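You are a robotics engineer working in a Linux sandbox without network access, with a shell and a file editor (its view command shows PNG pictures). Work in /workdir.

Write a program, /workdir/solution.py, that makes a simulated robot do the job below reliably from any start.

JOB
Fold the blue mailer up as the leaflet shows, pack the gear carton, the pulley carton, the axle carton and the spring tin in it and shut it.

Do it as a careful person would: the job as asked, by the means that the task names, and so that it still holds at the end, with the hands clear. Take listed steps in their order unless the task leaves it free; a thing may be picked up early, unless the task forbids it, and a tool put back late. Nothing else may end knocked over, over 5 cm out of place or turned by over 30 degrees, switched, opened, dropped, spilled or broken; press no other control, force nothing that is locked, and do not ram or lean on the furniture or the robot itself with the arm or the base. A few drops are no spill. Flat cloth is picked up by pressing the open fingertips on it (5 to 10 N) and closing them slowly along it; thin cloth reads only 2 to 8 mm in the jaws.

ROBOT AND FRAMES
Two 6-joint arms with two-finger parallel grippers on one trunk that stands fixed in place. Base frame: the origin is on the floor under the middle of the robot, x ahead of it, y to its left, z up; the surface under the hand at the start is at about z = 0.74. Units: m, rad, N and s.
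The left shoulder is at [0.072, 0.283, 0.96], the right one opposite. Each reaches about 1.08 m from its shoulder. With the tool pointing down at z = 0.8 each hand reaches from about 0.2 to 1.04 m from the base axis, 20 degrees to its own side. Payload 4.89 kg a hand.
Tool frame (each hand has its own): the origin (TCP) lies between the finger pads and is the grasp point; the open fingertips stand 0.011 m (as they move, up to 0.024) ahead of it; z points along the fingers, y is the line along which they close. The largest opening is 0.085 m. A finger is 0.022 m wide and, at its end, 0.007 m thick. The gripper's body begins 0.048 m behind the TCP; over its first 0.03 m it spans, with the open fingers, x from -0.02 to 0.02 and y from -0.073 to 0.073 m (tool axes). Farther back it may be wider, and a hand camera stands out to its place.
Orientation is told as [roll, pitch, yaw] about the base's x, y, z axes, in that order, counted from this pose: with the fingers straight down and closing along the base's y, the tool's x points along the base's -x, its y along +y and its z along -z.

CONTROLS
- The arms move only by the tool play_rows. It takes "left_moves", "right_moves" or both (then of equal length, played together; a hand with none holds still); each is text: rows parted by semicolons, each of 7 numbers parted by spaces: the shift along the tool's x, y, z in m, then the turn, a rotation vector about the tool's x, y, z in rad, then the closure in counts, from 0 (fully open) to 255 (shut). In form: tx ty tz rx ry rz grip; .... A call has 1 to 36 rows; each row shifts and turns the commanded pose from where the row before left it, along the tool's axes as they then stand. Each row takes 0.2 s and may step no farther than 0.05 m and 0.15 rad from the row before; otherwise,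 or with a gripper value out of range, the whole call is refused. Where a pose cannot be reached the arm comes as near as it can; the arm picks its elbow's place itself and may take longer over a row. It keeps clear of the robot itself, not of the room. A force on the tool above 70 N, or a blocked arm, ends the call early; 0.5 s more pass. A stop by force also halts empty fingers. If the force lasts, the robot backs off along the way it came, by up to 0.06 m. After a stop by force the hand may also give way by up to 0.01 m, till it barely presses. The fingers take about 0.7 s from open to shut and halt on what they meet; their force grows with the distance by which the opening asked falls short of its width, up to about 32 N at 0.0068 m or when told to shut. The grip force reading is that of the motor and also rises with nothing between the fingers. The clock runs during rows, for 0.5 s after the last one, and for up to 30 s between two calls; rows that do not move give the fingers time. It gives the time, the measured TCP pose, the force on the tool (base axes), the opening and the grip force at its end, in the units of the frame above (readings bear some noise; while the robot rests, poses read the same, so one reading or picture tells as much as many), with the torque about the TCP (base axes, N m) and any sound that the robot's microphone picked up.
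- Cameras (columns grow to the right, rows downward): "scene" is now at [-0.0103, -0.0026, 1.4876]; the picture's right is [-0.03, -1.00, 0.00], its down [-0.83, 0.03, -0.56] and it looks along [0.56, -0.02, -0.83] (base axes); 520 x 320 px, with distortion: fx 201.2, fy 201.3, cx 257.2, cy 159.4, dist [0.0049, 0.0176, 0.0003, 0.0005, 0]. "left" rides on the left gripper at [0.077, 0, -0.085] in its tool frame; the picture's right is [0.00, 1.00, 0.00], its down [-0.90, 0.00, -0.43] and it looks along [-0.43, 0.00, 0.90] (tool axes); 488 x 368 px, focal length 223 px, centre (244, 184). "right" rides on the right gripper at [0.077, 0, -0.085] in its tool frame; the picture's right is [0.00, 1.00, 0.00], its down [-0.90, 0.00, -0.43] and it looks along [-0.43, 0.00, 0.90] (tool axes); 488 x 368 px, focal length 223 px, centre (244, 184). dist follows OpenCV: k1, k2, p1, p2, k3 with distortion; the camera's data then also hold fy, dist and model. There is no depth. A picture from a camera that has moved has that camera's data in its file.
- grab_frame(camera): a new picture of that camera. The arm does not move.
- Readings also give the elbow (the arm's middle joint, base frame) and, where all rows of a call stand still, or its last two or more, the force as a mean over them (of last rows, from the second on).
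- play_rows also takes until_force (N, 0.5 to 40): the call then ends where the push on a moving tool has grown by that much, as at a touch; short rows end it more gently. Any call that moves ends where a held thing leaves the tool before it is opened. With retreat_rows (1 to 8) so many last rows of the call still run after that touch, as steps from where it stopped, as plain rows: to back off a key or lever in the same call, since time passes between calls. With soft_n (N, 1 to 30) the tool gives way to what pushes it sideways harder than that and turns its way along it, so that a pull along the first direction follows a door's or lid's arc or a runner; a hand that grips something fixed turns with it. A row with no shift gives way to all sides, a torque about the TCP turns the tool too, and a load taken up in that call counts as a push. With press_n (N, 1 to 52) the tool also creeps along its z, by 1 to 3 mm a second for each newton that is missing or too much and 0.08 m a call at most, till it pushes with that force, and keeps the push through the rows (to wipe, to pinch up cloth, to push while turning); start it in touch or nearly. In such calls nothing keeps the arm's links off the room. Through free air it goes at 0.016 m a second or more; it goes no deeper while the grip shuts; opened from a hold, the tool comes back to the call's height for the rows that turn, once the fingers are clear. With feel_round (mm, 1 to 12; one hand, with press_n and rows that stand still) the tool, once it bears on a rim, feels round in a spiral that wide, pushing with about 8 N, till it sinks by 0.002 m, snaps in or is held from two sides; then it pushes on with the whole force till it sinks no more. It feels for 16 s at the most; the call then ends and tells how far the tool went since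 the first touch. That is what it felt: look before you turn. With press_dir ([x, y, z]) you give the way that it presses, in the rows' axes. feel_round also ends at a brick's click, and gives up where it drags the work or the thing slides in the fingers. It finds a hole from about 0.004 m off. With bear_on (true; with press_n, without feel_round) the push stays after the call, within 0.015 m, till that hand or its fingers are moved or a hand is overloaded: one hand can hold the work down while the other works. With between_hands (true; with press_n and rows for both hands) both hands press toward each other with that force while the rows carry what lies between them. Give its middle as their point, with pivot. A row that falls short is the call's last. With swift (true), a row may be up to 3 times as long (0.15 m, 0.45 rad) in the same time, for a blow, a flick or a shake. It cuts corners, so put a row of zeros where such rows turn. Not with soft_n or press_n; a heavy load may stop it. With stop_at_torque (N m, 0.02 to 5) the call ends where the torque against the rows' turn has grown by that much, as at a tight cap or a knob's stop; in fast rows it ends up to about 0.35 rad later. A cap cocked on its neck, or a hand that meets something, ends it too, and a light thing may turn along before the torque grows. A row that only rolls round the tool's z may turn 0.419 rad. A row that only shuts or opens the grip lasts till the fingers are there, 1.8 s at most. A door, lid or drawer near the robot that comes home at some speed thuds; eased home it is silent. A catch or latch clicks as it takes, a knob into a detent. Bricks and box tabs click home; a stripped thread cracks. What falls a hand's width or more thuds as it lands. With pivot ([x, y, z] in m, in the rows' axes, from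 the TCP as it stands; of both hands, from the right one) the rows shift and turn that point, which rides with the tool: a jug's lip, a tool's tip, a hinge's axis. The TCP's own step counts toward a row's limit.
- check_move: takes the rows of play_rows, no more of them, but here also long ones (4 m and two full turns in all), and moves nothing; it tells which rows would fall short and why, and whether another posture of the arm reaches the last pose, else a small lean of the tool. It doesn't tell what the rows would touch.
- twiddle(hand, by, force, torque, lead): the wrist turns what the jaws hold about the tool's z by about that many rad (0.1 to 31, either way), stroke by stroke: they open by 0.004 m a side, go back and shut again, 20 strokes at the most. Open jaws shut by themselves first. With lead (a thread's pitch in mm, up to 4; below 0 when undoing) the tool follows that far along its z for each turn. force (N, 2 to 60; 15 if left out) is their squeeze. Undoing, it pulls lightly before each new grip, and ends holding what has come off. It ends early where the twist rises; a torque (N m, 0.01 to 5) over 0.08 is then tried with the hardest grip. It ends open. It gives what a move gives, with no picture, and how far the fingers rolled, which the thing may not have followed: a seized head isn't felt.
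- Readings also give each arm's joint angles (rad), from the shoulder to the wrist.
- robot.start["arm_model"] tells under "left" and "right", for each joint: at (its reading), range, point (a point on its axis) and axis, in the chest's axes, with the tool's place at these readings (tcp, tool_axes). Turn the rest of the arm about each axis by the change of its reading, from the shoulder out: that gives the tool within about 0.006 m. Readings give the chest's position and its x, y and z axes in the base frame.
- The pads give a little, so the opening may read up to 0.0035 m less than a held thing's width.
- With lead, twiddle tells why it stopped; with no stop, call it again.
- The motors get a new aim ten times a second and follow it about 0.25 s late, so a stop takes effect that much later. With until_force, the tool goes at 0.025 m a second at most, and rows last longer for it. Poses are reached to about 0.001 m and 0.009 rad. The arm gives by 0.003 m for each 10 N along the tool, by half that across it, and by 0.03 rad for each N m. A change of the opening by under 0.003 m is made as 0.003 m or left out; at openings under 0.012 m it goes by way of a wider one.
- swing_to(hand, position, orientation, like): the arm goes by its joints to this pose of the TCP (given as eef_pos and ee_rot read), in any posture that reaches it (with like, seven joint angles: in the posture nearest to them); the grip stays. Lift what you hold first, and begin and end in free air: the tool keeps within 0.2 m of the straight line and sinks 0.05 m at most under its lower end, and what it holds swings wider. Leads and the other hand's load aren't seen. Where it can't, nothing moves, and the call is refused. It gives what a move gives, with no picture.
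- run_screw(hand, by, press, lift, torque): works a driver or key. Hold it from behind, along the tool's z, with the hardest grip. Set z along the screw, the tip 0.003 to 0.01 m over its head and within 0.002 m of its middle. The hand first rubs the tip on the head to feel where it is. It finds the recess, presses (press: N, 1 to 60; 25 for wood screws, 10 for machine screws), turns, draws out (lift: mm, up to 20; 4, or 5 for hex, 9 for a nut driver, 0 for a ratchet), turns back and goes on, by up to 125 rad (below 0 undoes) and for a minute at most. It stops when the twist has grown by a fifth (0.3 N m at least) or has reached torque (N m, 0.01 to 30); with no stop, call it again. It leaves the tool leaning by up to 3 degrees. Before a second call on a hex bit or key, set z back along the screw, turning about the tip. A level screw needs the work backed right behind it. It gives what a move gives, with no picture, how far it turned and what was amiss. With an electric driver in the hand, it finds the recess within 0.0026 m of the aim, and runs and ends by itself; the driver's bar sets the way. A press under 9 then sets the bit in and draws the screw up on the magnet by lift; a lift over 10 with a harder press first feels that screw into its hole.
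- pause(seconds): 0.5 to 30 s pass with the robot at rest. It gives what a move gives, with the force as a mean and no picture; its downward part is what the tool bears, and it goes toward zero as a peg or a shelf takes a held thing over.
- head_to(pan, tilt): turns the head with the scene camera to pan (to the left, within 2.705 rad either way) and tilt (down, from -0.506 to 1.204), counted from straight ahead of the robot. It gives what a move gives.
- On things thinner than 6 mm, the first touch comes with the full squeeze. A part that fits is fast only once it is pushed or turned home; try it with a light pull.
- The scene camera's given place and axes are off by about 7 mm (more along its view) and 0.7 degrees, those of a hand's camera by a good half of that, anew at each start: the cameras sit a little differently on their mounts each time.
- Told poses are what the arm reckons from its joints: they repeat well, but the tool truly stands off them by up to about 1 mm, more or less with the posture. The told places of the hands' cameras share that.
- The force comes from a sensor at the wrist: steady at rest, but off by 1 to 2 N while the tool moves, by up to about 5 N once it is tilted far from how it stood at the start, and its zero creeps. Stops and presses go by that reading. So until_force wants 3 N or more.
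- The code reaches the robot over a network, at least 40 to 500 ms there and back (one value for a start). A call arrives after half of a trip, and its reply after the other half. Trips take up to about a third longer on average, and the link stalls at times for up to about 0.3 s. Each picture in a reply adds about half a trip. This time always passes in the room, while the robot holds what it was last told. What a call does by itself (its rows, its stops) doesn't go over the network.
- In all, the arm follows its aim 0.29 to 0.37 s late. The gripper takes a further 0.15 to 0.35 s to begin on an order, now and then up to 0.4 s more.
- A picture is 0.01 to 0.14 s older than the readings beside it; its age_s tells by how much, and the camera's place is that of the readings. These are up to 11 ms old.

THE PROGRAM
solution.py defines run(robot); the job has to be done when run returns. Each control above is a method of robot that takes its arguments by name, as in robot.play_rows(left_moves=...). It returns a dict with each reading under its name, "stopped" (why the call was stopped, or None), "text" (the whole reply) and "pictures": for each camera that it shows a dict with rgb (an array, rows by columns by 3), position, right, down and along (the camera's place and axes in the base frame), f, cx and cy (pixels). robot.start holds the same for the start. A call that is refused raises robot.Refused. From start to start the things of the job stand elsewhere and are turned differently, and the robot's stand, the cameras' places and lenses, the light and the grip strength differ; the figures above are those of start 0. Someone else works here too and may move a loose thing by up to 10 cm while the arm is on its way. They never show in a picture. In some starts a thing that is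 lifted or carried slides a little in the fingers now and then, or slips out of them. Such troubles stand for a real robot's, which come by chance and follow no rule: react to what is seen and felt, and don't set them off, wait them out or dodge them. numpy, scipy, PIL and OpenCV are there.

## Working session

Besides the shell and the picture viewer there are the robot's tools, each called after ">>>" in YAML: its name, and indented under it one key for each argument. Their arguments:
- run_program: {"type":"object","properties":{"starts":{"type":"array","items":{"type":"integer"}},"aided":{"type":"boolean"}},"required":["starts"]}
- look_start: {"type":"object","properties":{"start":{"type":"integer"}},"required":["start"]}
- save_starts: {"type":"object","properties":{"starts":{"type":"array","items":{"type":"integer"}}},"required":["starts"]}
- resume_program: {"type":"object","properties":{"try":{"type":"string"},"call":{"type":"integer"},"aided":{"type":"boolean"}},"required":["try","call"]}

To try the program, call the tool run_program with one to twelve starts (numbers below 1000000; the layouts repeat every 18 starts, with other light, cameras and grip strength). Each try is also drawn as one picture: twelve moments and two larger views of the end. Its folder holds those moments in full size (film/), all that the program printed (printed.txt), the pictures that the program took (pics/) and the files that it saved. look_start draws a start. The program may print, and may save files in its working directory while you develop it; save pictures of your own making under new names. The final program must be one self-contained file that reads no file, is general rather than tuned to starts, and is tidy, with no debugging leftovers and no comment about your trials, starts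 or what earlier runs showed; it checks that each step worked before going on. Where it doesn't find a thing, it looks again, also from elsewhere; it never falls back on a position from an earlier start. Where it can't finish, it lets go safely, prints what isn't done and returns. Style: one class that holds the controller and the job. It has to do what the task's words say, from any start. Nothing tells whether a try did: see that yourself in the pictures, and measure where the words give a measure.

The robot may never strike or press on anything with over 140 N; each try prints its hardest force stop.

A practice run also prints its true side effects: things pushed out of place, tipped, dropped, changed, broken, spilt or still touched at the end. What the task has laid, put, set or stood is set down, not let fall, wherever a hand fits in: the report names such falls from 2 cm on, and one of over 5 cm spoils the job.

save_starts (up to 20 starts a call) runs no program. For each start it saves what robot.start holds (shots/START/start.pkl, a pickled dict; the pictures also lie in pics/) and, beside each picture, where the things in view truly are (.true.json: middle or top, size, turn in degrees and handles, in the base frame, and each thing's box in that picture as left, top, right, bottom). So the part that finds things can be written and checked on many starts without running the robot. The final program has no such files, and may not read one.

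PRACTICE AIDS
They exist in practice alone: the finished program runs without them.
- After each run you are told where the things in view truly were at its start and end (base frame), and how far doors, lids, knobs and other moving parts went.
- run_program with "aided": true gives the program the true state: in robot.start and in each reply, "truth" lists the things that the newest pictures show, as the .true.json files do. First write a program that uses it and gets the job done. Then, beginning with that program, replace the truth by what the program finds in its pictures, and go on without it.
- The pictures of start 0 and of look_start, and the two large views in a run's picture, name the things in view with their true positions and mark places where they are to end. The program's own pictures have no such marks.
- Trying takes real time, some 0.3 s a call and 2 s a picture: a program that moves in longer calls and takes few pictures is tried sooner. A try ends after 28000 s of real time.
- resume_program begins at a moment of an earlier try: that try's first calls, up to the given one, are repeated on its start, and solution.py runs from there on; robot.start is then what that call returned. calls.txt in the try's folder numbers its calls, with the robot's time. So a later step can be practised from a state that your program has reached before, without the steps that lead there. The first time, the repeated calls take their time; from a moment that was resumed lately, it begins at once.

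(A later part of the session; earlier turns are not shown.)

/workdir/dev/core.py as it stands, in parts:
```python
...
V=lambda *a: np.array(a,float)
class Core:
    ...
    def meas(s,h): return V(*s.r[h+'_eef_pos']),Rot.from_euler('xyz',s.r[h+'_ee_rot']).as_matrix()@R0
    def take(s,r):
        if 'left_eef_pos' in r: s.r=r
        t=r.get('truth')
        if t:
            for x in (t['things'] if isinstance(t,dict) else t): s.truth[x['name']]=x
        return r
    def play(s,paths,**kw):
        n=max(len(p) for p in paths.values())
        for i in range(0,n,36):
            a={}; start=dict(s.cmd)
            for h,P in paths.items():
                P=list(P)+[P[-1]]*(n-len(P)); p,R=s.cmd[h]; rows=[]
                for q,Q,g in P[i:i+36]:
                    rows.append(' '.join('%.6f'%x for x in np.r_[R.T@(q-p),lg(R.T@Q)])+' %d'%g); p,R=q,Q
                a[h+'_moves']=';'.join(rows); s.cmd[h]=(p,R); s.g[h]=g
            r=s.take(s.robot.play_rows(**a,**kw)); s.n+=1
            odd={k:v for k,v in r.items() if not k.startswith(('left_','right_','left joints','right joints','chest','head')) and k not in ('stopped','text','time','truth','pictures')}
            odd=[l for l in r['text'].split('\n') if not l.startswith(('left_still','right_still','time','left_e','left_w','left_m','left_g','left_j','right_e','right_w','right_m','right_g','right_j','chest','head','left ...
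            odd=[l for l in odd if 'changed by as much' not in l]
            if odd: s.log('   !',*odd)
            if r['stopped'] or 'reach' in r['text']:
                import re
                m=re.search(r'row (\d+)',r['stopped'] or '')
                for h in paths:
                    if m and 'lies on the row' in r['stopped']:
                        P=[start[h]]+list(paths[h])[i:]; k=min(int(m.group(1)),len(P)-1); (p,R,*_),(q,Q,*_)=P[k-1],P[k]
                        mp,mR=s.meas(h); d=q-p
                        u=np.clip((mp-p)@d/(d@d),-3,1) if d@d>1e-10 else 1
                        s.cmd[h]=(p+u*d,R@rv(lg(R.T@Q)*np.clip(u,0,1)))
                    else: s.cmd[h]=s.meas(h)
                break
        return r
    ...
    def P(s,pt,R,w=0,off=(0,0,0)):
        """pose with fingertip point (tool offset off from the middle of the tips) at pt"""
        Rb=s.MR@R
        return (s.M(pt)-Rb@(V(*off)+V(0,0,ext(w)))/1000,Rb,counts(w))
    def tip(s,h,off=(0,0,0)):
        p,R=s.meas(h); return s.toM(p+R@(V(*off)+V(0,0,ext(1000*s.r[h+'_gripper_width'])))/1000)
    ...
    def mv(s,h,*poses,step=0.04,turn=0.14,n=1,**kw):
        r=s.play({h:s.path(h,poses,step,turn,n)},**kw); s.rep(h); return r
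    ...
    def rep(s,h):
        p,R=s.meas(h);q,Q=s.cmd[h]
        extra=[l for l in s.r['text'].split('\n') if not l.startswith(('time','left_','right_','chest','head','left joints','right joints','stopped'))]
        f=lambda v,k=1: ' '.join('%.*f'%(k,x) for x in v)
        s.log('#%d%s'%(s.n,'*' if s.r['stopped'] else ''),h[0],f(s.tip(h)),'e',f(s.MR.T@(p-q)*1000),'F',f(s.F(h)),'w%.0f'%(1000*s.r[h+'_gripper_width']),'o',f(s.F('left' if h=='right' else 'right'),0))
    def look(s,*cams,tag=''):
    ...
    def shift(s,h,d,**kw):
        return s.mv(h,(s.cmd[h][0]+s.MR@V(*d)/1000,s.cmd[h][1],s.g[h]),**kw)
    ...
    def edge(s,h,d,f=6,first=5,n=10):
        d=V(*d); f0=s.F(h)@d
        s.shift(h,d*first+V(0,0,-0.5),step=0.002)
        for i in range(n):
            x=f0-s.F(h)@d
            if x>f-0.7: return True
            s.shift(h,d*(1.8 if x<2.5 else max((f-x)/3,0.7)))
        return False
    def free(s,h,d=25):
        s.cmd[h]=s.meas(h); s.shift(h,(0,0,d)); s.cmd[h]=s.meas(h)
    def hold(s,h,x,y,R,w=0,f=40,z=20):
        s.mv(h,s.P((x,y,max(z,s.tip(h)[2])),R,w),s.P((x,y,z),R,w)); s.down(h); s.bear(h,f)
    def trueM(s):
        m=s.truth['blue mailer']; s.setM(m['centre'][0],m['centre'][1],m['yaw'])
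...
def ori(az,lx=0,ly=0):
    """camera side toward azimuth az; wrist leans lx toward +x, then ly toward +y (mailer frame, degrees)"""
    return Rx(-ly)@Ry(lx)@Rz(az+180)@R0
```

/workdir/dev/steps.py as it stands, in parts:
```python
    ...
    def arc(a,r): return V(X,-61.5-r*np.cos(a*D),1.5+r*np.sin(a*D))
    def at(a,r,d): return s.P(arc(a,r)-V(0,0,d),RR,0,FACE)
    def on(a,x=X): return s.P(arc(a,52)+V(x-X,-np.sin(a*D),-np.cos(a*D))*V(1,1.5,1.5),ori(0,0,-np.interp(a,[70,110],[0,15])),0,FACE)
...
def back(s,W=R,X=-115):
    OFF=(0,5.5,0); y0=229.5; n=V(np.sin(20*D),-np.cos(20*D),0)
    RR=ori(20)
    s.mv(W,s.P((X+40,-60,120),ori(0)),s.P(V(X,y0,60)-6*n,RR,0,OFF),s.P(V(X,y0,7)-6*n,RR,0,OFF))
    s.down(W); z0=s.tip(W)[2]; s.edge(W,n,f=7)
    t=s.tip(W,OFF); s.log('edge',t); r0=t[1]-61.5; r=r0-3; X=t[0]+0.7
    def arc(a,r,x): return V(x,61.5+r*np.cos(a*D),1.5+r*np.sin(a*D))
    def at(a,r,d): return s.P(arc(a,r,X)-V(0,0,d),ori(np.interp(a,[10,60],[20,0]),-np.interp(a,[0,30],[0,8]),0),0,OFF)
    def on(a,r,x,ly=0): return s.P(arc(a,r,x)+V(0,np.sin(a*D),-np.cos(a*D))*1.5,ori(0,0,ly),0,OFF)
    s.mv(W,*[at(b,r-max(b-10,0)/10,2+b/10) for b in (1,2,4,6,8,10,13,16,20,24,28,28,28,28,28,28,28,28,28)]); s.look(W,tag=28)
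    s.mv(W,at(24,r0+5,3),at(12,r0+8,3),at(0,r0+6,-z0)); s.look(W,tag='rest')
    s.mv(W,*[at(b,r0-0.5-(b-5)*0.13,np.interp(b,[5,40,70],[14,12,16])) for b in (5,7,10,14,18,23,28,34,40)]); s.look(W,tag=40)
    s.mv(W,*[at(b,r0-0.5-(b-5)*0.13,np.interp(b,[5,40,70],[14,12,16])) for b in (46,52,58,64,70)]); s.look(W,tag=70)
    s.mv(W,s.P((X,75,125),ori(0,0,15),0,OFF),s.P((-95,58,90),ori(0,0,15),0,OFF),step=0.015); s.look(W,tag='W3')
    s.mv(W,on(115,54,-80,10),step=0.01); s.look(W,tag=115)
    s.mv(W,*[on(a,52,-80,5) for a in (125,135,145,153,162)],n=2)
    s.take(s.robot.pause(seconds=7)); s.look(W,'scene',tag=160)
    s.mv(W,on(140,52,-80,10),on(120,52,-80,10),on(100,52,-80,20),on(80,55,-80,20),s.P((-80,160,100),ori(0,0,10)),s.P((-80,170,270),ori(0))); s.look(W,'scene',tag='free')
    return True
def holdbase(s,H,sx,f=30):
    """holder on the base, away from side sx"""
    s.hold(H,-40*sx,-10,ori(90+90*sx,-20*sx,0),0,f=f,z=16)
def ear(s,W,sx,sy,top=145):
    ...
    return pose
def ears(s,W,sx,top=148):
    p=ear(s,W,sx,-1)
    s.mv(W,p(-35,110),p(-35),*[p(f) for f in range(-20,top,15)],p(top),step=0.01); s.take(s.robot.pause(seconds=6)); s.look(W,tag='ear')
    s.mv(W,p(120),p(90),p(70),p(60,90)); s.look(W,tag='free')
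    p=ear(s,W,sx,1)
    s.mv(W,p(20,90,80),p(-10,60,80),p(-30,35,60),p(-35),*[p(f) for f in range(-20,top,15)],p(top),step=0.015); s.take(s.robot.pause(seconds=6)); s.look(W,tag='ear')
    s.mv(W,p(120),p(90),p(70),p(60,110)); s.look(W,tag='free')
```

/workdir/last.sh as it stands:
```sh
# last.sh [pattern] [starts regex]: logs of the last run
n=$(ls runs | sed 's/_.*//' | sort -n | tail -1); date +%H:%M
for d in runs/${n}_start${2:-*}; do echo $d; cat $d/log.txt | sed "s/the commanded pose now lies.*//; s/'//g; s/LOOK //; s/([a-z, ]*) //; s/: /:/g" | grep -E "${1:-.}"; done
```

>>> run_program:
  starts: [10,17]
  aided: true

```text
start 10: the program ran to its end; ended at 137 s after 66 calls; force stops 0; side effects: mailer is still touched; picture: runs/020_start10/film.png
truly, at the start (base frame, m): blue mailer middle [0.585, -0.127, 0.741], turned -53.0 degrees; gear carton middle [0.314, -0.01, 0.749], turned 73.0 degrees; blue mailer inside top [0.589, -0.124, 0.743], turned -53.0 degrees; pulley carton middle [0.357, 0.105, 0.749], turned -82.0 degrees; axle carton middle [0.559, 0.129, 0.748], turned -146.0 degrees; spring tin middle [0.44, 0.225, 0.749], turned -146.0 degrees; blue mailer front wall middle [0.512, -0.183, 0.741], turned to 0.0 degrees (shut 90.0, open 0.0); blue mailer right front ear middle [0.593, -0.288, 0.741], turned to -0.0 degrees (shut 90.0, open 0.0); blue mailer left front ear middle [0.432, -0.077, 0.741], turned to -0.0 degrees (shut 90.0, open 0.0); blue mailer right outer wall middle [0.671, -0.238, 0.741], turned to 0.0 degrees (shut 90.0, open 0.0); blue mailer left outer wall middle [0.5, -0.016, 0.741], turned to 0.0 degrees (shut 90.0, open 0.0); blue mailer back wall middle [0.659, -0.07, 0.741], turned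 to -0.0 degrees (shut 90.0, open 0.0); blue mailer left lid wing middle [0.66, 0.081, 0.741], turned to 0.0 degrees (shut 90.0, open 0.0); blue mailer right wall top middle [0.692, -0.266, 0.741], turned to 0.0 degrees (shut 90.0, open 0.0); blue mailer left wall top middle [0.479, 0.012, 0.741], turned to 0.0 degrees (shut 90.0, open 0.0); blue mailer left back ear middle [0.578, 0.034, 0.741], turned to 0.0 degrees (shut 90.0, open 0.0)
truly, at the end (base frame, m): blue mailer middle [0.59, -0.125, 0.741], turned -51.0 degrees; gear carton middle [0.314, -0.01, 0.749], turned 73.0 degrees; blue mailer inside top [0.593, -0.122, 0.743], turned -51.0 degrees; pulley carton middle [0.357, 0.105, 0.749], turned -82.0 degrees; axle carton middle [0.559, 0.129, 0.748], turned -146.0 degrees; spring tin middle [0.44, 0.225, 0.749], turned -146.0 degrees; blue mailer front wall middle [0.538, -0.166, 0.772], turned to 81.9 degrees (shut 90.0, open 0.0); blue mailer left outer wall middle [0.501, -0.016, 0.742], turned to 0.1 degrees (shut 90.0, open 0.0); blue mailer left front ear middle [0.448, -0.072, 0.77], turned to -21.9 degrees (shut 90.0, open 0.0); blue mailer right front ear middle [0.627, -0.232, 0.775], turned to 86.9 degrees (shut 90.0, open 0.0); blue mailer back wall middle [0.662, -0.066, 0.741], turned to 0.0 degrees (shut 90.0, open 0.0); blue mailer left wall top middle [0.479, 0.011, 0.742], turned to -0.5 degrees (shut 90.0, open 0.0); blue mailer right outer wall middle [0.678, -0.234, 0.741], turned to 0.0 degrees (shut 90.0, open 0.0); blue mailer left back ear middle [0.577, 0.036, 0.742], turned to 0.2 degrees (shut 90.0, open 0.0); blue mailer right wall top middle [0.7, -0.261, 0.742], turned to 0.1 degrees (shut 90.0, open 0.0); blue mailer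 right back ear middle [0.744, -0.17, 0.742], turned to 0.5 degrees (shut 90.0, open 0.0)
truly, parts that move: blue mailer front wall turns from 90 (shut) to 0 (open) degrees: 0 at the start, 0 to 153.7 on the way, 81.9 at the end; blue mailer right front ear turns from 90 (shut) to 0 (open) degrees: -0 at the start, -48.7 to 147.9 on the way, 86.9 at the end; blue mailer left front ear turns from 90 (shut) to 0 (open) degrees: -0 at the start, -48.7 to -0 on the way, -21.9 at the end; blue mailer right outer wall turns from 90 (shut) to 0 (open) degrees: 0 at the start, -0.1 to 0.6 on the way, 0 at the end; blue mailer left outer wall turns from 90 (shut) to 0 (open) degrees: 0 at the start, -2.8 to 0.1 on the way, 0.1 at the end; blue mailer back wall turns from 90 (shut) to 0 (open) degrees: -0 at the start, -1.5 to 12.8 on the way, 0 at the end; blue mailer left lid wing turns from 90 (shut) to 0 (open) degrees: 0 at the start, 0 to 1.9 on the way, 1.1 at the end; blue mailer right wall top turns from 90 (shut) to 0 (open) degrees: 0 at the start, 0 to 0.1 on the way, 0.1 at the end

start 17: the program ran to its end; ended at 127 s after 66 calls; force stops 0; side effects: mailer is still touched; picture: runs/020_start17/film.png
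truly, at the start (base frame, m): blue mailer middle [0.641, -0.185, 0.741], turned -50.0 degrees; gear carton middle [0.388, -0.051, 0.749], turned 14.0 degrees; blue mailer inside top [0.644, -0.183, 0.743], turned -50.0 degrees; pulley carton middle [0.378, 0.073, 0.749], turned 45.0 degrees; axle carton middle [0.432, 0.202, 0.748], turned -108.0 degrees; spring tin middle [0.466, 0.111, 0.749], turned -35.0 degrees; leaflet middle [0.831, 0.212, 0.873], turned -41.0 degrees; blue mailer front wall middle [0.57, -0.245, 0.741], turned to 0.0 degrees (shut 90.0, open 0.0); blue mailer right front ear middle [0.655, -0.346, 0.741], turned to -0.0 degrees (shut 90.0, open 0.0); blue mailer right outer wall middle [0.731, -0.293, 0.741], turned to 0.0 degrees (shut 90.0, open 0.0); blue mailer right wall top middle [0.753, -0.32, 0.741], turned to 0.0 degrees (shut 90.0, open 0.0); blue mailer left front ear middle [0.486, -0.142, 0.741], turned to -0.0 degrees (shut 90.0, open 0.0); blue mailer back wall middle [0.713, -0.126, 0.741], turned to -0.0 degrees (shut 90.0, open 0.0); blue mailer right inner wall middle [0.775, -0.346, 0.741], turned to 0.0 degrees (shut 90.0, open 0.0); blue mailer left lid wing middle [0.707, 0.026, 0.741], turned to 0.0 degrees (shut 90.0, open 0.0); blue mailer left outer wall middle [0.552, -0.078, 0.741], turned to 0.0 degrees (shut 90.0, open 0.0)
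truly, at the end (base frame, m): blue mailer middle [0.646, -0.182, 0.741], turned -47.0 degrees; gear carton middle [0.388, -0.051, 0.749], turned 14.0 degrees; blue mailer inside top [0.649, -0.179, 0.743], turned -47.0 degrees; pulley carton middle [0.378, 0.073, 0.749], turned 45.0 degrees; axle carton middle [0.432, 0.202, 0.748], turned -108.0 degrees; spring tin middle [0.466, 0.111, 0.749], turned -35.0 degrees; blue mailer front wall middle [0.597, -0.228, 0.772], turned to 78.8 degrees (shut 90.0, open 0.0); blue mailer left outer wall middle [0.551, -0.079, 0.742], turned to 0.2 degrees (shut 90.0, open 0.0); blue mailer right front ear middle [0.688, -0.287, 0.776], turned to 89.7 degrees (shut 90.0, open 0.0); blue mailer back wall middle [0.715, -0.119, 0.741], turned to 0.0 degrees (shut 90.0, open 0.0); blue mailer left wall top middle [0.528, -0.054, 0.742], turned to -0.5 degrees (shut 90.0, open 0.0); blue mailer right outer wall middle [0.741, -0.285, 0.741], turned to 0.0 degrees (shut 90.0, open 0.0); blue mailer left back ear middle [0.624, -0.023, 0.742], turned to 0.9 degrees (shut 90.0, open 0.0); blue mailer right wall top middle [0.765, -0.31, 0.742], turned to 0.5 degrees (shut 90.0, open 0.0); blue mailer right inner wall middle [0.788, -0.336, 0.742], turned to -0.0 degrees (shut 90.0, open 0.0); blue mailer right back ear middle [0.803, -0.217, 0.742], turned to 0.5 degrees (shut 90.0, open 0.0)
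truly, parts that move: blue mailer front wall turns from 90 (shut) to 0 (open) degrees: 0 at the start, 0 to 153.8 on the way, 78.8 at the end; blue mailer right front ear turns from 90 (shut) to 0 (open) degrees: -0 at the start, -49 to 152.4 on the way, 89.7 at the end; blue mailer right outer wall turns from 90 (shut) to 0 (open) degrees: 0 at the start, -0.1 to 0.2 on the way, 0 at the end; blue mailer right wall top turns from 90 (shut) to 0 (open) degrees: 0 at the start, 0 to 0.5 on the way, 0.5 at the end; blue mailer left front ear turns from 90 (shut) to 0 (open) degrees: -0 at the start, -49 to -0 on the way, -21.5 at the end; blue mailer back wall turns from 90 (shut) to 0 (open) degrees: -0 at the start, -1.3 to 14 on the way, 0 at the end; blue mailer right inner wall turns from 90 (shut) to 0 (open) degrees: 0 at the start, 0 to 0 on the way, -0 at the end; blue mailer left lid wing turns from 90 (shut) to 0 (open) degrees: 0 at the start, 0 to 2.9 on the way, 1.1 at the end
```

```bash
cd /workdir; sh last.sh '^#[0-9]+ [^lr]|^#[0-9]+ rest|!' 17; sh last.sh . 10 | tail -n +13
```

```text
17:00
runs/020_start17
#13 39 {fw:32.9} @0 4 2 y-50 t0
#15 rest {fw:12.5} @0 4 2 y-50 t0
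#17 50 {fw:54.8} @0 4 2 y-50 t0
#20 160 {lfe:-49.0, fw:153.8, rfe:-49.0} @0 4 1 y-49 t0
#22 free {lfe:-21.5, fw:89.8, rfe:-21.5} @0 4 2 y-49 t0
#29 28 {llw:2.9, lfe:-21.5, l:20.8, bw:14.0} @1 -2 2 y-50 t0
#31 rest {lfe:-21.5, l:4.0} @1 -2 3 y-50 t0
#33 40 {lfe:-21.5, l:6.7, fw:89.7} @0 -3 3 y-50 t0
#35 70 {lfe:-21.5, fw:89.7, l:6.7} @0 -3 3 y-50 t0
#37 W3 {lfe:-21.5, fw:89.7, l:6.7} @0 -3 3 y-50 t0
#39 115 {lfe:-21.5, fw:89.7, l:6.7} @0 -3 3 y-50 t0
#42 160 {lfe:-21.5, fw:89.7, l:6.7} @0 -3 3 y-50 t0
#45 free {lfe:-21.5, fw:89.7, l:6.7} @0 -3 3 y-50 t0
   ! stopped in row 2 (left hand):the held thing left the tool; the commanded pose is now the measured one
#48 mid {lfe:-21.5, fw:89.7, rfe:-21.5} @0 0 2 y-50 t0
#54 ear {rfe:152.3, fw:79.6, lfe:-21.5} @-0 6 1 y-47 t0
#56 free {fw:78.8, rfe:89.7, lfe:-21.5} @-0 6 1 y-47 t0
#59 ear {rfe:89.7, fw:78.8, lfe:-21.5} @0 5 1 y-47 t0
#61 free {fw:78.8, lfe:-21.5, rfe:89.7} @0 5 1 y-47 t0
#62  {fw:78.8, rfe:89.7} @0 5 1 y-47 t0
#10 r -85.6 -129.0 -0.5 e -0.5 -4.3 0.3 F 1.7 -12.5 4.8 w0 o -3 -0 44
#11 r -85.3 -128.9 -0.3 e -0.3 -4.9 0.5 F 0.2 -14.8 5.4 w0 o -2 -0 45
edge [ -85.3579 -123.3813   -0.364 ]
#12 r -84.2 -116.7 33.2 e 0.8 -4.8 -0.4 F 3.8 -14.2 3.4 w0 o -2 1 45
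#13 39 {fw:32.7} @0 4 2 y-52 t0
#14 r -85.6 -135.4 0.5 e -0.4 0.0 -0.7 F -0.3 -0.0 -0.7 w0 o -2 1 45
#15 rest {fw:12.9} @0 4 2 y-52 t0
#16 r -85.5 -108.5 39.6 e -0.4 -2.3 0.4 F 0.7 -7.2 2.5 w0 o -2 1 45
#17 50 {fw:55.3} @0 5 1 y-52 t0
#18 r -85.5 -70.0 52.4 e -0.4 -1.6 -0.4 F -1.8 -3.6 -1.4 w0 o -1 2 44
#19 r -71.5 -22.6 28.8 e -1.3 -4.9 11.3 F -3.3 -20.8 28.2 w0 o 1 0 44
#20 160 {lfe:-48.7, fw:153.7, rfe:-48.7} @0 5 1 y-52 t0
#21 r -84.4 -105.6 109.2 e 0.6 -0.2 -0.8 F -0.6 -0.0 -0.5 w0 o -0 -0 45
#22 free {lfe:-22.0, fw:90.0, rfe:-22.0} @0 5 2 y-52 t0
#23 r -119.1 240.6 8.0 e -0.0 0.3 1.0 F -0.1 0.3 0.3 w0 o -0 -0 45
#24* r -119.0 240.8 -0.1 e 0.1 0.5 0.0 F 0.6 1.1 1.5 w0 o -0 -1 45
#25 r -117.8 236.4 -0.2 e -0.4 0.7 0.4 F -0.7 1.8 0.7 w0 o -0 -1 45
#26 r -117.5 236.1 -0.2 e -0.7 2.0 0.4 F -2.6 5.5 0.6 w0 o -0 -1 45
#27 r -117.3 235.4 -0.3 e -0.7 2.0 0.3 F -1.6 7.6 0.3 w0 o -0 -1 45
edge [-115.3831  230.2553   -0.3482]
#28 r -115.5 214.4 74.6 e 0.5 2.4 1.1 F -0.0 8.4 1.9 w0 o 0 -1 45
#29 28 {lfe:-22.0, l:21.6, bw:12.7, fw:90.0} @0 -1 1 y-52 t0
#30 r -116.7 241.1 1.2 e -0.2 -0.4 -0.2 F -0.4 0.4 -0.3 w0 o -0 -2 45
#31 rest {lfe:-22.0, l:4.5} @0 -1 3 y-52 t0
#32 r -115.0 192.9 94.5 e 0.5 0.4 -0.1 F 0.4 0.4 -0.5 w0 o -0 -1 45
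#33 40 {lfe:-22.0, l:7.0, fw:90.0} @0 -3 3 y-52 t0
#34 r -114.2 121.6 135.5 e 0.7 -0.1 -0.1 F 0.0 0.0 -0.7 w0 o -0 -1 45
#35 70 {lfe:-22.0, fw:90.0, l:7.0} @0 -3 3 y-52 t0
#36 r -94.6 63.8 87.8 e 0.5 0.4 -0.7 F -1.5 0.4 0.0 w0 o -1 -1 45
#37 W3 {lfe:-22.0, l:7.0, fw:90.0} @0 -3 3 y-52 t0
#38 r -79.6 45.1 50.0 e 0.5 -0.4 -0.1 F -1.3 0.1 -0.1 w0 o -0 -1 45
#39 115 {lfe:-22.0, fw:90.0, l:7.0} @0 -3 3 y-52 t0
#40 r -79.8 18.4 18.1 e 0.3 0.4 -0.4 F -0.8 -0.0 -0.4 w0 o 0 -2 45
#42 160 {lfe:-21.9, fw:90.0, l:7.0} @0 -3 3 y-52 t0
#43 r -78.5 169.6 270.1 e 1.5 -0.5 0.1 F -0.3 -0.7 -0.5 w0 o 0 -1 44
#45 free {lfe:-21.9, fw:90.0, l:7.0} @0 -3 3 y-52 t0
#46 r 200.6 -79.6 198.6 e 0.9 0.2 -1.4 F -0.2 0.1 0.2 w0 o -0 -1 45
   ! stopped in row 2 (left hand):the held thing left the tool; the commanded pose is now the measured one
#47* l -176.7 1.0 56.2 e 0.0 0.0 0.0 F -0.1 -0.2 0.2 w69 o -0 0 0
#48 mid {lfe:-21.9, fw:90.0, rfe:-21.9} @0 0 2 y-52 t0
#49 l -39.9 -10.2 16.0 e 0.0 -0.2 -0.0 F 0.2 -0.2 1.0 w0 o -0 -0 -1
#50* l -40.3 -10.1 6.2 e -0.4 -0.1 0.0 F 0.9 0.2 1.4 w0 o -0 0 -1
#51 l -40.2 -10.2 5.6 e -0.3 -0.2 -0.6 F -6.5 -2.0 29.6 w0 o -0 -0 -1
#53 r 79.5 -27.9 34.8 e -0.5 1.4 -0.2 F 0.4 0.4 -0.1 w0 o -5 2 29
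#54 ear {rfe:147.5, fw:83.1, lfe:-21.9} @0 2 1 y-51 t0
#55 r 133.5 -33.2 89.4 e -0.8 1.4 -0.6 F -1.1 0.6 -0.7 w0 o -5 2 28
#56 free {fw:81.9, rfe:86.9, lfe:-21.9} @0 2 1 y-51 t0
#58 r 78.8 31.2 34.7 e -1.2 1.5 -0.4 F 1.1 -0.4 -0.3 w0 o -5 1 29
#59 ear {rfe:86.9, fw:81.9, lfe:-21.9} @1 3 1 y-51 t0
#60 r 130.2 33.7 109.1 e -0.1 1.2 -1.0 F 0.6 -0.1 0.0 w0 o -5 1 29
#61 free {fw:81.9, lfe:-21.9, rfe:86.9} @1 3 1 y-51 t0
#62  {fw:81.9, lfe:-21.9, rfe:86.9} @1 3 1 y-51 t0
```

```bash
cd /workdir; ls runs/020_start17/pics | tr '\n' ' '; python3 - <<'E'
import cv2,numpy as np,glob
fs=sorted(glob.glob('runs/020_start17/pics/*.png'))[-6:]
ims=[]
for f in fs:
    im=cv2.imread(f)
    if 'scene' in f: im=cv2.resize(im[60:200,200:386],(488,368),interpolation=cv2.INTER_CUBIC)
    else: im=im[::-1,::-1].copy()
    cv2.putText(im,f[-13:-4],(5,360),0,0.6,(0,255,255),2); ims.append(im)
cv2.imwrite('tmp/a.png',np.vstack([np.hstack(ims[:3]),np.hstack(ims[3:])]))
E
```

```text
000_left.json 000_left.png 000_right.json 000_right.png 000_scene.json 000_scene.png 017_right.json 017_right.png 019_right.json 019_right.png 021_right.json 021_right.png 027_right.json 027_right.png 029_right.json 029_right.png 038_right.json 038_right.png 040_right.json 040_right.png 042_right.json 042_right.png 045_right.json 045_right.png 047_right.json 047_right.png 049_right.json 049_right.png 054_right.json 054_right.png 055_scene.json 055_scene.png 057_right.json 057_right.png 058_scene.json 058_scene.png 062_right.json 062_right.png 072_right.json 072_right.png 074_right.json 074_right.png 080_right.json 080_right.png 082_right.json 082_right.png 083_scene.json 083_scene.png 
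```

View /workdir/tmp/a.png

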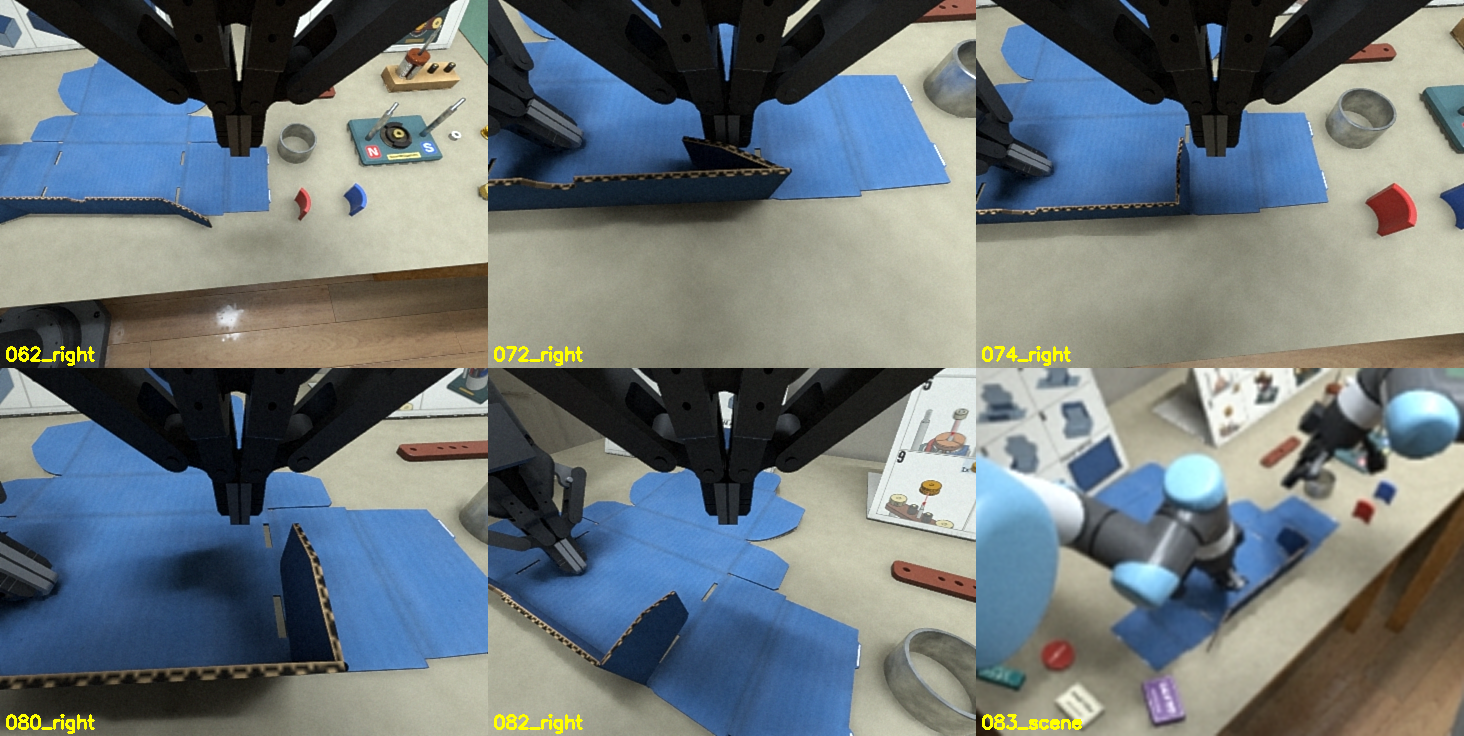

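```bash
cd /workdir; python3 - <<'E'
s=open('dev/steps.py').read()
s=s.replace("""s.mv(W,at(24,r0+5,3),at(12,r0+8,3),at(0,r0+6,-z0)); s.look(W,tag='rest')
    s.mv(W,*[at(b,r0-0.5-(b-5)*0.13,np.interp(b,[5,40,70],[14,12,16])) for b in (5,7,10,14,18,23,28,34,40)]); s.look(W,tag=40)
    s.mv(W,*[at(b,r0-0.5-(b-5)*0.13,np.interp(b,[5,40,70],[14,12,16])) for b in (46,52,58,64,70)]); s.look(W,tag=70)
""","""s.mv(W,at(24,r0+5,3),at(12,r0+8,3),at(0,r0+4,-z0)); s.look(W,tag='rest')
    s.edge(W,n,f=6,first=4); r0=s.tip(W,OFF)[1]-61.5-2.2
    s.mv(W,*[at(b,r0-max(b-10,0)*0.12,np.interp(b,[3,40,70],[9,12,16])) for b in (4,6,8,10,14,18,23,28,34,40)]); s.look(W,tag=40)
    s.mv(W,*[at(b,r0-max(b-10,0)*0.12,np.interp(b,[3,40,70],[9,12,16])) for b in (46,52,58,64,70)]); s.look(W,tag=70)
""")
s=s.replace("(1,2,4,6,8,10,13,16,20,24,28,28,28,28,28,28,28,28,28)","(1,2,4,6,8,10,13,16,20,24,28,*[31]*12)")
s=s.replace("s.hold(H,-40*sx,-10,ori(90+90*sx,-20*sx,0),0,f=f,z=16)","s.hold(H,-40*sx,3,ori(90+90*sx,-20*sx,-8),0,f=f,z=16)")
s=s[:s.index('def ears(')]+'''def ears(s,W,sx,top=148):
    p=ear(s,W,sx,-1)
    s.mv(W,p(-35,110),p(-35)); s.look(W,tag='ear0')
    for a,b in ((-20,30),(40,90),(100,top)):
        s.mv(W,*[p(f) for f in np.linspace(a,b,6)],step=0.01); s.look(W,tag=b)
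    s.take(s.robot.pause(seconds=5)); s.rep(W)
    s.mv(W,p(120),p(90),p(70),p(60,90)); s.look(W,tag='free')
    p=ear(s,W,sx,1)
    s.mv(W,p(20,90,80),p(-10,60,80),p(-30,35,60),p(-35)); s.look(W,tag='ear0')
    for a,b in ((-20,30),(40,90),(100,top)):
        s.mv(W,*[p(f) for f in np.linspace(a,b,6)],step=0.01); s.look(W,tag=b)
    s.take(s.robot.pause(seconds=5)); s.rep(W)
    s.mv(W,p(120),p(90),p(70),p(60,110)); s.look(W,tag='free')
'''
open('dev/steps.py','w').write(s)
s=open('dev/core.py').read()
s=s.replace("s.cmd[h]=s.meas(h); s.shift(h,(0,0,d)); s.cmd[h]=s.meas(h)","s.cmd[h]=s.meas(h); z=s.cmd[h][0][2]+d/1000\n        for i in range(2):\n            if z-s.cmd[h][0][2]>0.005: s.shift(h,(0,0,1000*(z-s.cmd[h][0][2]))); s.cmd[h]=s.meas(h)")
open('dev/core.py','w').write(s)
E
cat > dev/e4.py <<'E'
def run(robot):
    s=Core(robot); s.look(R); s.trueM()
    back(s); s.trueM()
    s.mv(R,s.P((230,170,270),ori(0)),s.P((230,-80,200),ori(-90)))
    s.free(L,120); s.look(R,tag='mid'); s.trueM()
    holdbase(s,L,1); s.look(R,tag='held'); ears(s,R,1); s.free(L,100); s.look(R,'scene')
E
sed -i 's/def look(s,\*cams,tag=..):/def look(s,*cams,tag=""):\n        if not hasattr(s,"Mp"): s.setM(0,0,0)/' dev/core.py
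cat dev/core.py dev/steps.py dev/e4.py > solution.py; python3 -m py_compile solution.py; sed -n 20,23p runs/020_start10/calls.txt
```

```text
20 43.0 s pause
21 43.3 s grab_frame
22 46.5 s play_rows
23 46.7 s grab_frame
```

>>> resume_program:
  try: "020_start10"
  call: 23
  aided: true

```text
start 10: the program ran to its end; ended at 151 s after 61 calls; force stops 1, the hardest at 70 N; side effects: none; picture: runs/021_start10/film.png
truly, at the start (base frame, m): blue mailer middle [0.585, -0.127, 0.741], turned -53.0 degrees; gear carton middle [0.314, -0.01, 0.749], turned 73.0 degrees; blue mailer inside top [0.589, -0.124, 0.743], turned -53.0 degrees; pulley carton middle [0.357, 0.105, 0.749], turned -82.0 degrees; axle carton middle [0.559, 0.129, 0.748], turned -146.0 degrees; spring tin middle [0.44, 0.225, 0.749], turned -146.0 degrees; blue mailer front wall middle [0.512, -0.183, 0.741], turned to 0.0 degrees (shut 90.0, open 0.0); blue mailer right front ear middle [0.593, -0.288, 0.741], turned to -0.0 degrees (shut 90.0, open 0.0); blue mailer left front ear middle [0.432, -0.077, 0.741], turned to -0.0 degrees (shut 90.0, open 0.0); blue mailer right outer wall middle [0.671, -0.238, 0.741], turned to 0.0 degrees (shut 90.0, open 0.0); blue mailer left outer wall middle [0.5, -0.016, 0.741], turned to 0.0 degrees (shut 90.0, open 0.0); blue mailer back wall middle [0.659, -0.07, 0.741], turned to -0.0 degrees (shut 90.0, open 0.0); blue mailer left lid wing middle [0.66, 0.081, 0.741], turned to 0.0 degrees (shut 90.0, open 0.0); blue mailer right wall top middle [0.692, -0.266, 0.741], turned to 0.0 degrees (shut 90.0, open 0.0); blue mailer left wall top middle [0.479, 0.012, 0.741], turned to 0.0 degrees (shut 90.0, open 0.0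); blue mailer left back ear middle [0.578, 0.034, 0.741], turned to 0.0 degrees (shut 90.0, open 0.0)
truly, at the end (base frame, m): blue mailer middle [0.58, -0.126, 0.741], turned -41.0 degrees; gear carton middle [0.314, -0.01, 0.749], turned 73.0 degrees; blue mailer inside top [0.582, -0.122, 0.743], turned -41.0 degrees; pulley carton middle [0.357, 0.105, 0.749], turned -82.0 degrees; axle carton middle [0.559, 0.129, 0.748], turned -146.0 degrees; spring tin middle [0.44, 0.225, 0.749], turned -146.0 degrees; blue mailer tuck flap middle [0.628, -0.069, 0.911], turned to -27.4 degrees (shut 90.0, open 0.0); blue mailer lid middle [0.641, -0.054, 0.828], turned to 83.0 degrees (shut 90.0, open 0.0); blue mailer right lid wing middle [0.734, -0.13, 0.83], turned to -9.5 degrees (shut 90.0, open 0.0); blue mailer right front ear middle [0.636, -0.262, 0.772], turned to -11.9 degrees (shut 90.0, open 0.0); blue mailer left lid wing middle [0.552, 0.027, 0.83], turned to -9.5 degrees (shut 90.0, open 0.0); blue mailer front wall middle [0.54, -0.172, 0.773], turned to 90.1 degrees (shut 90.0, open 0.0); blue mailer right outer wall middle [0.686, -0.217, 0.742], turned to 0.0 degrees (shut 90.0, open 0.0); blue mailer right wall top middle [0.712, -0.239, 0.742], turned to 0.9 degrees (shut 90.0, open 0.0); blue mailer back wall middle [0.638, -0.058, 0.757], turned to 28.8 degrees (shut 90.0, open 0.0); blue mailer right inner wall middle [0.738, -0.262, 0.742], turned to -0.0 degrees (shut 90.0, open 0.0)
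truly, parts that move: blue mailer front wall turns from 90 (shut) to 0 (open) degrees: 0 at the start, 0 to 153.7 on the way, 90.1 at the end; blue mailer right front ear turns from 90 (shut) to 0 (open) degrees: -0 at the start, -48.7 to -0 on the way, -11.9 at the end; blue mailer left front ear turns from 90 (shut) to 0 (open) degrees: -0 at the start, -48.7 to -0 on the way, -17.1 at the end; blue mailer right outer wall turns from 90 (shut) to 0 (open) degrees: 0 at the start, 0 to 3.4 on the way, 0 at the end; blue mailer left outer wall turns from 90 (shut) to 0 (open) degrees: 0 at the start, -2.8 to 0.2 on the way, 0.2 at the end; blue mailer back wall turns from 90 (shut) to 0 (open) degrees: -0 at the start, -1.6 to 60.3 on the way, 28.8 at the end; blue mailer left lid wing turns from 90 (shut) to 0 (open) degrees: 0 at the start, -22 to 4.1 on the way, -9.5 at the end; blue mailer right wall top turns from 90 (shut) to 0 (open) degrees: 0 at the start, 0 to 1 on the way, 0.9 at the end
```

```bash
cd /workdir; sh last.sh
```

```text
17:07
runs/021_start10
#1  {lfe:-22.0, fw:90.0, rfe:-22.0} @589 -124 2 y-52 t0
#2 r -120.6 240.3 6.7 e -1.6 -0.1 -0.3 F -0.4 0.8 0.1 w0 o -0 -1 45
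#3* r -120.6 240.2 -0.2 e -1.6 -0.2 0.0 F -0.4 1.2 2.1 w0 o 0 -1 45
#4 r -118.8 235.9 -0.3 e -1.5 0.2 0.4 F -2.1 3.2 0.6 w0 o -0 -0 45
#5 r -118.7 235.3 -0.3 e -1.9 1.2 0.4 F -1.9 6.8 -0.1 w0 o -0 -1 45
#6 r -118.1 235.1 -0.3 e -1.6 1.7 0.4 F -0.9 6.9 -0.4 w0 o -0 -1 45
#7 r -117.7 234.8 -0.2 e -1.4 2.0 0.5 F -0.8 9.6 -0.3 w0 o -0 -1 45
edge [-115.805   229.6768   -0.2537]
#8 r -117.3 208.7 81.7 e -1.0 1.9 1.5 F -0.9 6.0 1.2 w0 o 0 -1 45
#9 28 {llw:2.6, lfe:-22.0, l:26.5, bw:12.6, fw:90.0} @0 -1 2 y-52 t0
#10 r -118.9 238.2 0.5 e -1.8 -0.7 -0.8 F -0.2 0.9 1.0 w0 o 0 -1 44
#11 rest {lfe:-22.0, l:3.5} @0 -1 3 y-52 t0
#12 r -118.4 234.9 -0.1 e -2.6 -0.3 -0.9 F -1.6 2.2 0.9 w0 o 0 -1 45
#13 r -118.0 234.7 0.8 e -2.9 1.1 -0.0 F -3.7 5.5 0.8 w0 o 0 -1 45
#14 r -117.6 192.4 93.4 e -1.6 1.0 -0.2 F -0.3 4.5 0.6 w0 o -0 -1 45
#15 40 {llw:3.8, lfe:-22.0, l:41.5, bw:10.8, fw:90.0} @1 -2 2 y-52 t0
#16 r -116.2 121.5 133.5 e -1.0 0.1 -1.0 F -0.6 2.3 -1.1 w0 o -0 -1 45
#17 70 {llw:4.1, lfe:-22.0, l:66.0, bw:24.8, fw:90.0} @1 -2 2 y-52 t0
#18 r -96.7 63.0 88.2 e -1.5 -0.4 -0.3 F -2.5 0.9 1.0 w0 o -0 -1 45
#19 W3 {lfe:-22.0, l:116.4, bw:15.1, fw:90.0} @1 -2 2 y-52 t0
#20 r -83.0 45.0 53.6 e -2.9 -0.4 3.5 F -5.3 0.6 10.1 w0 o 1 -1 44
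#21 115 {llw:-4.0, l:138.2, lfe:-22.0, bw:20.7, fw:90.0} @1 -2 1 y-52 t0
#22 r -82.7 17.8 26.4 e -2.6 -0.4 7.9 F -6.4 -3.8 21.2 w0 o 1 -2 44
#24 160 {llw:-22.0, l:144.5, lfe:-21.7, bw:60.3, tfF:-51.9, fw:76.2} @0 -3 1 y-52 t0
#25 r -81.1 168.8 269.1 e -0.9 -1.2 -0.9 F -0.0 0.9 -0.8 w0 o 0 -1 44
#27 free {lfe:-21.6, llw:-9.6, tfF:-27.4, fw:76.5, bw:28.2, l:89.8} @0 -3 1 y-52 t0
#28 r 230.1 -78.7 198.8 e 0.3 1.3 -1.2 F -0.2 0.4 -0.5 w0 o 0 -2 45
#29 l -176.1 1.8 109.1 e 1.6 0.7 -17.9 F 0.6 -1.0 0.3 w75 o -1 0 -0
#30 l -176.2 1.7 127.1 e -0.1 -0.2 0.1 F -0.2 -0.5 0.3 w75 o -0 0 0
#31 mid {llw:-9.6, lfe:-21.6, tfF:-27.4, l:89.7, rfe:-21.5, fw:76.5} @0 0 2 y-52 t0
#32 l -39.9 1.8 16.0 e 0.1 -1.0 0.0 F 0.2 0.1 0.6 w0 o -0 0 -0
#33* l -39.9 1.8 6.4 e 0.1 -1.0 0.0 F 0.5 -0.0 1.8 w0 o 0 1 -0
#34 l -39.7 1.8 5.7 e 0.1 -1.2 -0.8 F -6.0 -1.2 29.8 w0 o 0 0 -0
#35 held {fw:76.5, bw:28.2, lfe:-21.6, l:89.7, llw:-9.6, tfF:-27.4} @0 0 1 y-52 t0
   ! stops so far:1, the hardest at 70 N stopped in row 6 (right hand):the force on the tool passed its limit at 70 N (the readings are from after the stop); the commanded pose is now the measured one
#36* r 127.2 -94.1 56.5 e 0.0 0.0 0.0 F -0.8 -1.4 6.1 w0 o -1 -2 4
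#37 ear0 {rfe:-18.9, fw:76.2, bw:28.2, lfe:-21.1, l:89.7} @0 0 1 y-52 t0
   ! stops so far:1, the hardest at 70 N
#38 r 143.9 -51.6 58.0 e -1.0 2.5 23.0 F -10.8 -7.9 56.8 w0 o 0 -2 12
#39 30 {rfe:-5.3, fw:86.8, lfe:-16.9, bw:28.8, row:3.4, l:88.5} @4 7 5 y-44 t2
   ! stops so far:1, the hardest at 70 N
#40 r 113.9 -23.2 35.5 e 1.3 0.4 0.5 F 2.3 -1.9 4.2 w0 o -1 1 4
#41 90 {rfe:-6.8, fw:138.9, bw:29.0, l:86.9, lfe:-17.1} @-3 -8 1 y-42 t0
   ! stops so far:1, the hardest at 70 N
#42 r 80.2 -30.0 35.1 e -0.0 -0.4 0.1 F 0.0 0.4 -0.2 w0 o -0 1 4
#43 148 {rfe:-12.1, fw:137.9, bw:28.9, l:86.9, lfe:-17.1, llw:-9.5} @-5 -6 1 y-41 t0
#43 r 80.2 -30.0 35.0 e -0.0 -0.4 0.0 F -0.4 0.0 -0.3 w0 o -1 1 4
   ! stops so far:1, the hardest at 70 N
#44 r 134.9 -35.0 89.9 e 0.3 -0.3 -0.1 F -0.5 0.4 -0.7 w0 o -1 1 4
#45 free {fw:137.0, bw:28.9, rfe:-12.0, l:86.9, lfe:-17.1, llw:-9.5} @-5 -6 1 y-40 t0
   ! stops so far:1, the hardest at 70 N
#46 r 129.2 92.9 33.8 e 0.3 -0.8 -1.2 F -1.3 0.8 0.5 w0 o -0 0 4
#47 ear0 {rlw:-9.6, fw:135.9, bw:28.9, l:86.9, lfe:-17.1} @-5 -6 1 y-40 t0
   ! stops so far:1, the hardest at 70 N
#48 r 142.1 48.0 34.1 e 0.5 -0.9 -0.9 F -0.3 0.7 0.7 w0 o -1 1 4
#49 30 {fw:135.3, rfe:-12.0, bw:28.9, rlw:-9.6, l:86.9} @-5 -6 1 y-40 t0
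   ! stops so far:1, the hardest at 70 N
#50 r 112.6 22.4 33.9 e 0.1 -1.1 -1.1 F 1.0 0.8 0.3 w0 o -0 -0 4
#51 90 {rfe:-12.0, fw:134.8, bw:28.9, rlw:-9.5, l:86.9} @-5 -6 1 y-40 t0
   ! stops so far:1, the hardest at 70 N
#52 r 80.0 28.8 34.1 e -0.2 -0.6 -0.9 F 0.6 -0.5 -0.1 w0 o -0 0 4
#53 148 {fw:134.3, rfe:-12.0, bw:28.9, rlw:-9.5, l:86.9, lfe:-17.1} @-5 -6 1 y-40 t0
#53 r 80.2 28.9 34.1 e 0.0 -0.5 -0.9 F 0.7 -0.3 0.1 w0 o -1 1 4
   ! stops so far:1, the hardest at 70 N
#54 r 130.8 31.5 109.4 e 0.3 -0.8 -0.6 F 0.8 0.4 0.0 w0 o -0 1 4
#55 free {fw:90.1, bw:28.9, l:86.8, rlw:-9.5, rfe:-11.9, lfe:-17.1, llw:-9.5} @-5 -6 1 y-40 t0
   ! stops so far:1, the hardest at 70 N
#56 l -39.6 2.3 105.4 e -0.1 -0.2 -0.8 F 0.2 -0.0 -0.3 w0 o 1 0 0
#58  {tfF:-27.4, l:83.0, rlw:-9.5, rfe:-11.9, llw:-9.5, fw:90.1, bw:28.8} @-4 -6 1 y-41 t0
```

```bash
cd /workdir
python3 - <<'E'
s=open('dev/steps.py').read()
a=s.index("    s.mv(W,*[at(b,r0-max(b-10,0)*0.12"); b=s.index("    s.mv(W,*[on(a,52,-80,5)")
s=s[:a]+'''    s.mv(W,*[at(b,r0,np.interp(b,[3,40,70],[7,6,7])) for b in (4,6,8,10,14,18,23,28,34,40)]); s.look(W,tag=40)
    s.mv(W,*[at(b,r0,np.interp(b,[3,40,70],[7,6,7]),(b-40)/2) for b in (46,52,58,64,70)]); s.look(W,tag=70)
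    s.mv(W,at(78,r0,12,20),on(90,150,X,20),on(105,145,X,20),on(120,140,X,10),step=0.015); s.look(W,tag='120')
    s.mv(W,on(124,100,-95,5),on(125,52,-80,5),step=0.015); s.look(W,tag=125)
'''+s[b:]
s=s.replace("def at(a,r,d): return s.P(arc(a,r,X)-V(0,0,d),ori(np.interp(a,[10,60],[20,0]),-np.interp(a,[0,30],[0,8]),0),0,OFF)","def at(a,r,d,ly=0): return s.P(arc(a,r,X)-V(0,0,d),ori(np.interp(a,[10,60],[20,0]),-np.interp(a,[0,30],[0,8]),ly),0,OFF)")
s=s.replace("s.mv(W,p(-35,110),p(-35)); s.look","s.mv(W,p(-50,110),p(-50)); s.look")
open('dev/steps.py','w').write(s)
s=open('dev/core.py').read()
s=s.replace("odd=[l for l in odd if 'changed by as much' not in l]","odd=[l for l in odd if 'changed by as much' not in l and 'stops so far' not in l]")
open('dev/core.py','w').write(s)
E
cat dev/core.py dev/steps.py dev/e4.py > solution.py; python3 -m py_compile solution.py
```

```text
(no output)
```

>>> resume_program:
  try: "020_start10"
  call: 23
  aided: true

```text
start 10: the program ran to its end; ended at 151 s after 62 calls; force stops 0; side effects: none; picture: runs/022_start10/film.png
truly, at the start (base frame, m): blue mailer middle [0.585, -0.127, 0.741], turned -53.0 degrees; gear carton middle [0.314, -0.01, 0.749], turned 73.0 degrees; blue mailer inside top [0.589, -0.124, 0.743], turned -53.0 degrees; pulley carton middle [0.357, 0.105, 0.749], turned -82.0 degrees; axle carton middle [0.559, 0.129, 0.748], turned -146.0 degrees; spring tin middle [0.44, 0.225, 0.749], turned -146.0 degrees; blue mailer front wall middle [0.512, -0.183, 0.741], turned to 0.0 degrees (shut 90.0, open 0.0); blue mailer right front ear middle [0.593, -0.288, 0.741], turned to -0.0 degrees (shut 90.0, open 0.0); blue mailer left front ear middle [0.432, -0.077, 0.741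], turned to -0.0 degrees (shut 90.0, open 0.0); blue mailer right outer wall middle [0.671, -0.238, 0.741], turned to 0.0 degrees (shut 90.0, open 0.0); blue mailer left outer wall middle [0.5, -0.016, 0.741], turned to 0.0 degrees (shut 90.0, open 0.0); blue mailer back wall middle [0.659, -0.07, 0.741], turned to -0.0 degrees (shut 90.0, open 0.0); blue mailer left lid wing middle [0.66, 0.081, 0.741], turned to 0.0 degrees (shut 90.0, open 0.0); blue mailer right wall top middle [0.692, -0.266, 0.741], turned to 0.0 degrees (shut 90.0, open 0.0); blue mailer left wall top middle [0.479, 0.012, 0.741], turned to 0.0 degrees (shut 90.0, open 0.0); blue mailer left back ear middle [0.578, 0.034, 0.741], turned to 0.0 degrees (shut 90.0, open 0.0)
truly, at the end (base frame, m): blue mailer middle [0.589, -0.124, 0.741], turned -51.0 degrees; gear carton middle [0.314, -0.01, 0.749], turned 73.0 degrees; blue mailer inside top [0.592, -0.122, 0.743], turned -51.0 degrees; pulley carton middle [0.357, 0.105, 0.749], turned -82.0 degrees; axle carton middle [0.559, 0.129, 0.748], turned -146.0 degrees; spring tin middle [0.44, 0.225, 0.749], turned -146.0 degrees; blue mailer right lid wing middle [0.731, -0.164, 0.833], turned to 0.1 degrees (shut 90.0, open 0.0); blue mailer tuck flap middle [0.637, -0.086, 0.913], turned to -34.4 degrees (shut 90.0, open 0.0); blue mailer lid middle [0.655, -0.071, 0.832], turned to 80.7 degrees (shut 90.0, open 0.0); blue mailer right front ear middle [0.628, -0.232, 0.775], turned to 84.9 degrees (shut 90.0, open 0.0); blue mailer left lid wing middle [0.579, 0.023, 0.833], turned to -1.0 degrees (shut 90.0, open 0.0); blue mailer front wall middle [0.539, -0.166, 0.773], turned to 82.6 degrees (shut 90.0, open 0.0); blue mailer right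 back ear middle [0.74, -0.172, 0.759], turned to -1.5 degrees (shut 90.0, open 0.0); blue mailer right outer wall middle [0.678, -0.233, 0.742], turned to 0.0 degrees (shut 90.0, open 0.0); blue mailer right wall top middle [0.7, -0.26, 0.742], turned to -0.0 degrees (shut 90.0, open 0.0); blue mailer back wall middle [0.657, -0.069, 0.76], turned to 36.5 degrees (shut 90.0, open 0.0)
truly, parts that move: blue mailer front wall turns from 90 (shut) to 0 (open) degrees: 0 at the start, 0 to 108.4 on the way, 82.6 at the end; blue mailer right front ear turns from 90 (shut) to 0 (open) degrees: -0 at the start, -21.7 to 145 on the way, 84.9 at the end; blue mailer left front ear turns from 90 (shut) to 0 (open) degrees: -0 at the start, -22 to -0 on the way, -21.7 at the end; blue mailer right outer wall turns from 90 (shut) to 0 (open) degrees: 0 at the start, 0 to 0.1 on the way, 0 at the end; blue mailer left outer wall turns from 90 (shut) to 0 (open) degrees: 0 at the start, -1.5 to 0.2 on the way, 0.2 at the end; blue mailer back wall turns from 90 (shut) to 0 (open) degrees: -0 at the start, -1.5 to 81.2 on the way, 36.5 at the end; blue mailer left lid wing turns from 90 (shut) to 0 (open) degrees: 0 at the start, -9.6 to 4.3 on the way, -1 at the end; blue mailer right wall top turns from 90 (shut) to 0 (open) degrees: 0 at the start, 0 to 0 on the way, -0 at the end
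```

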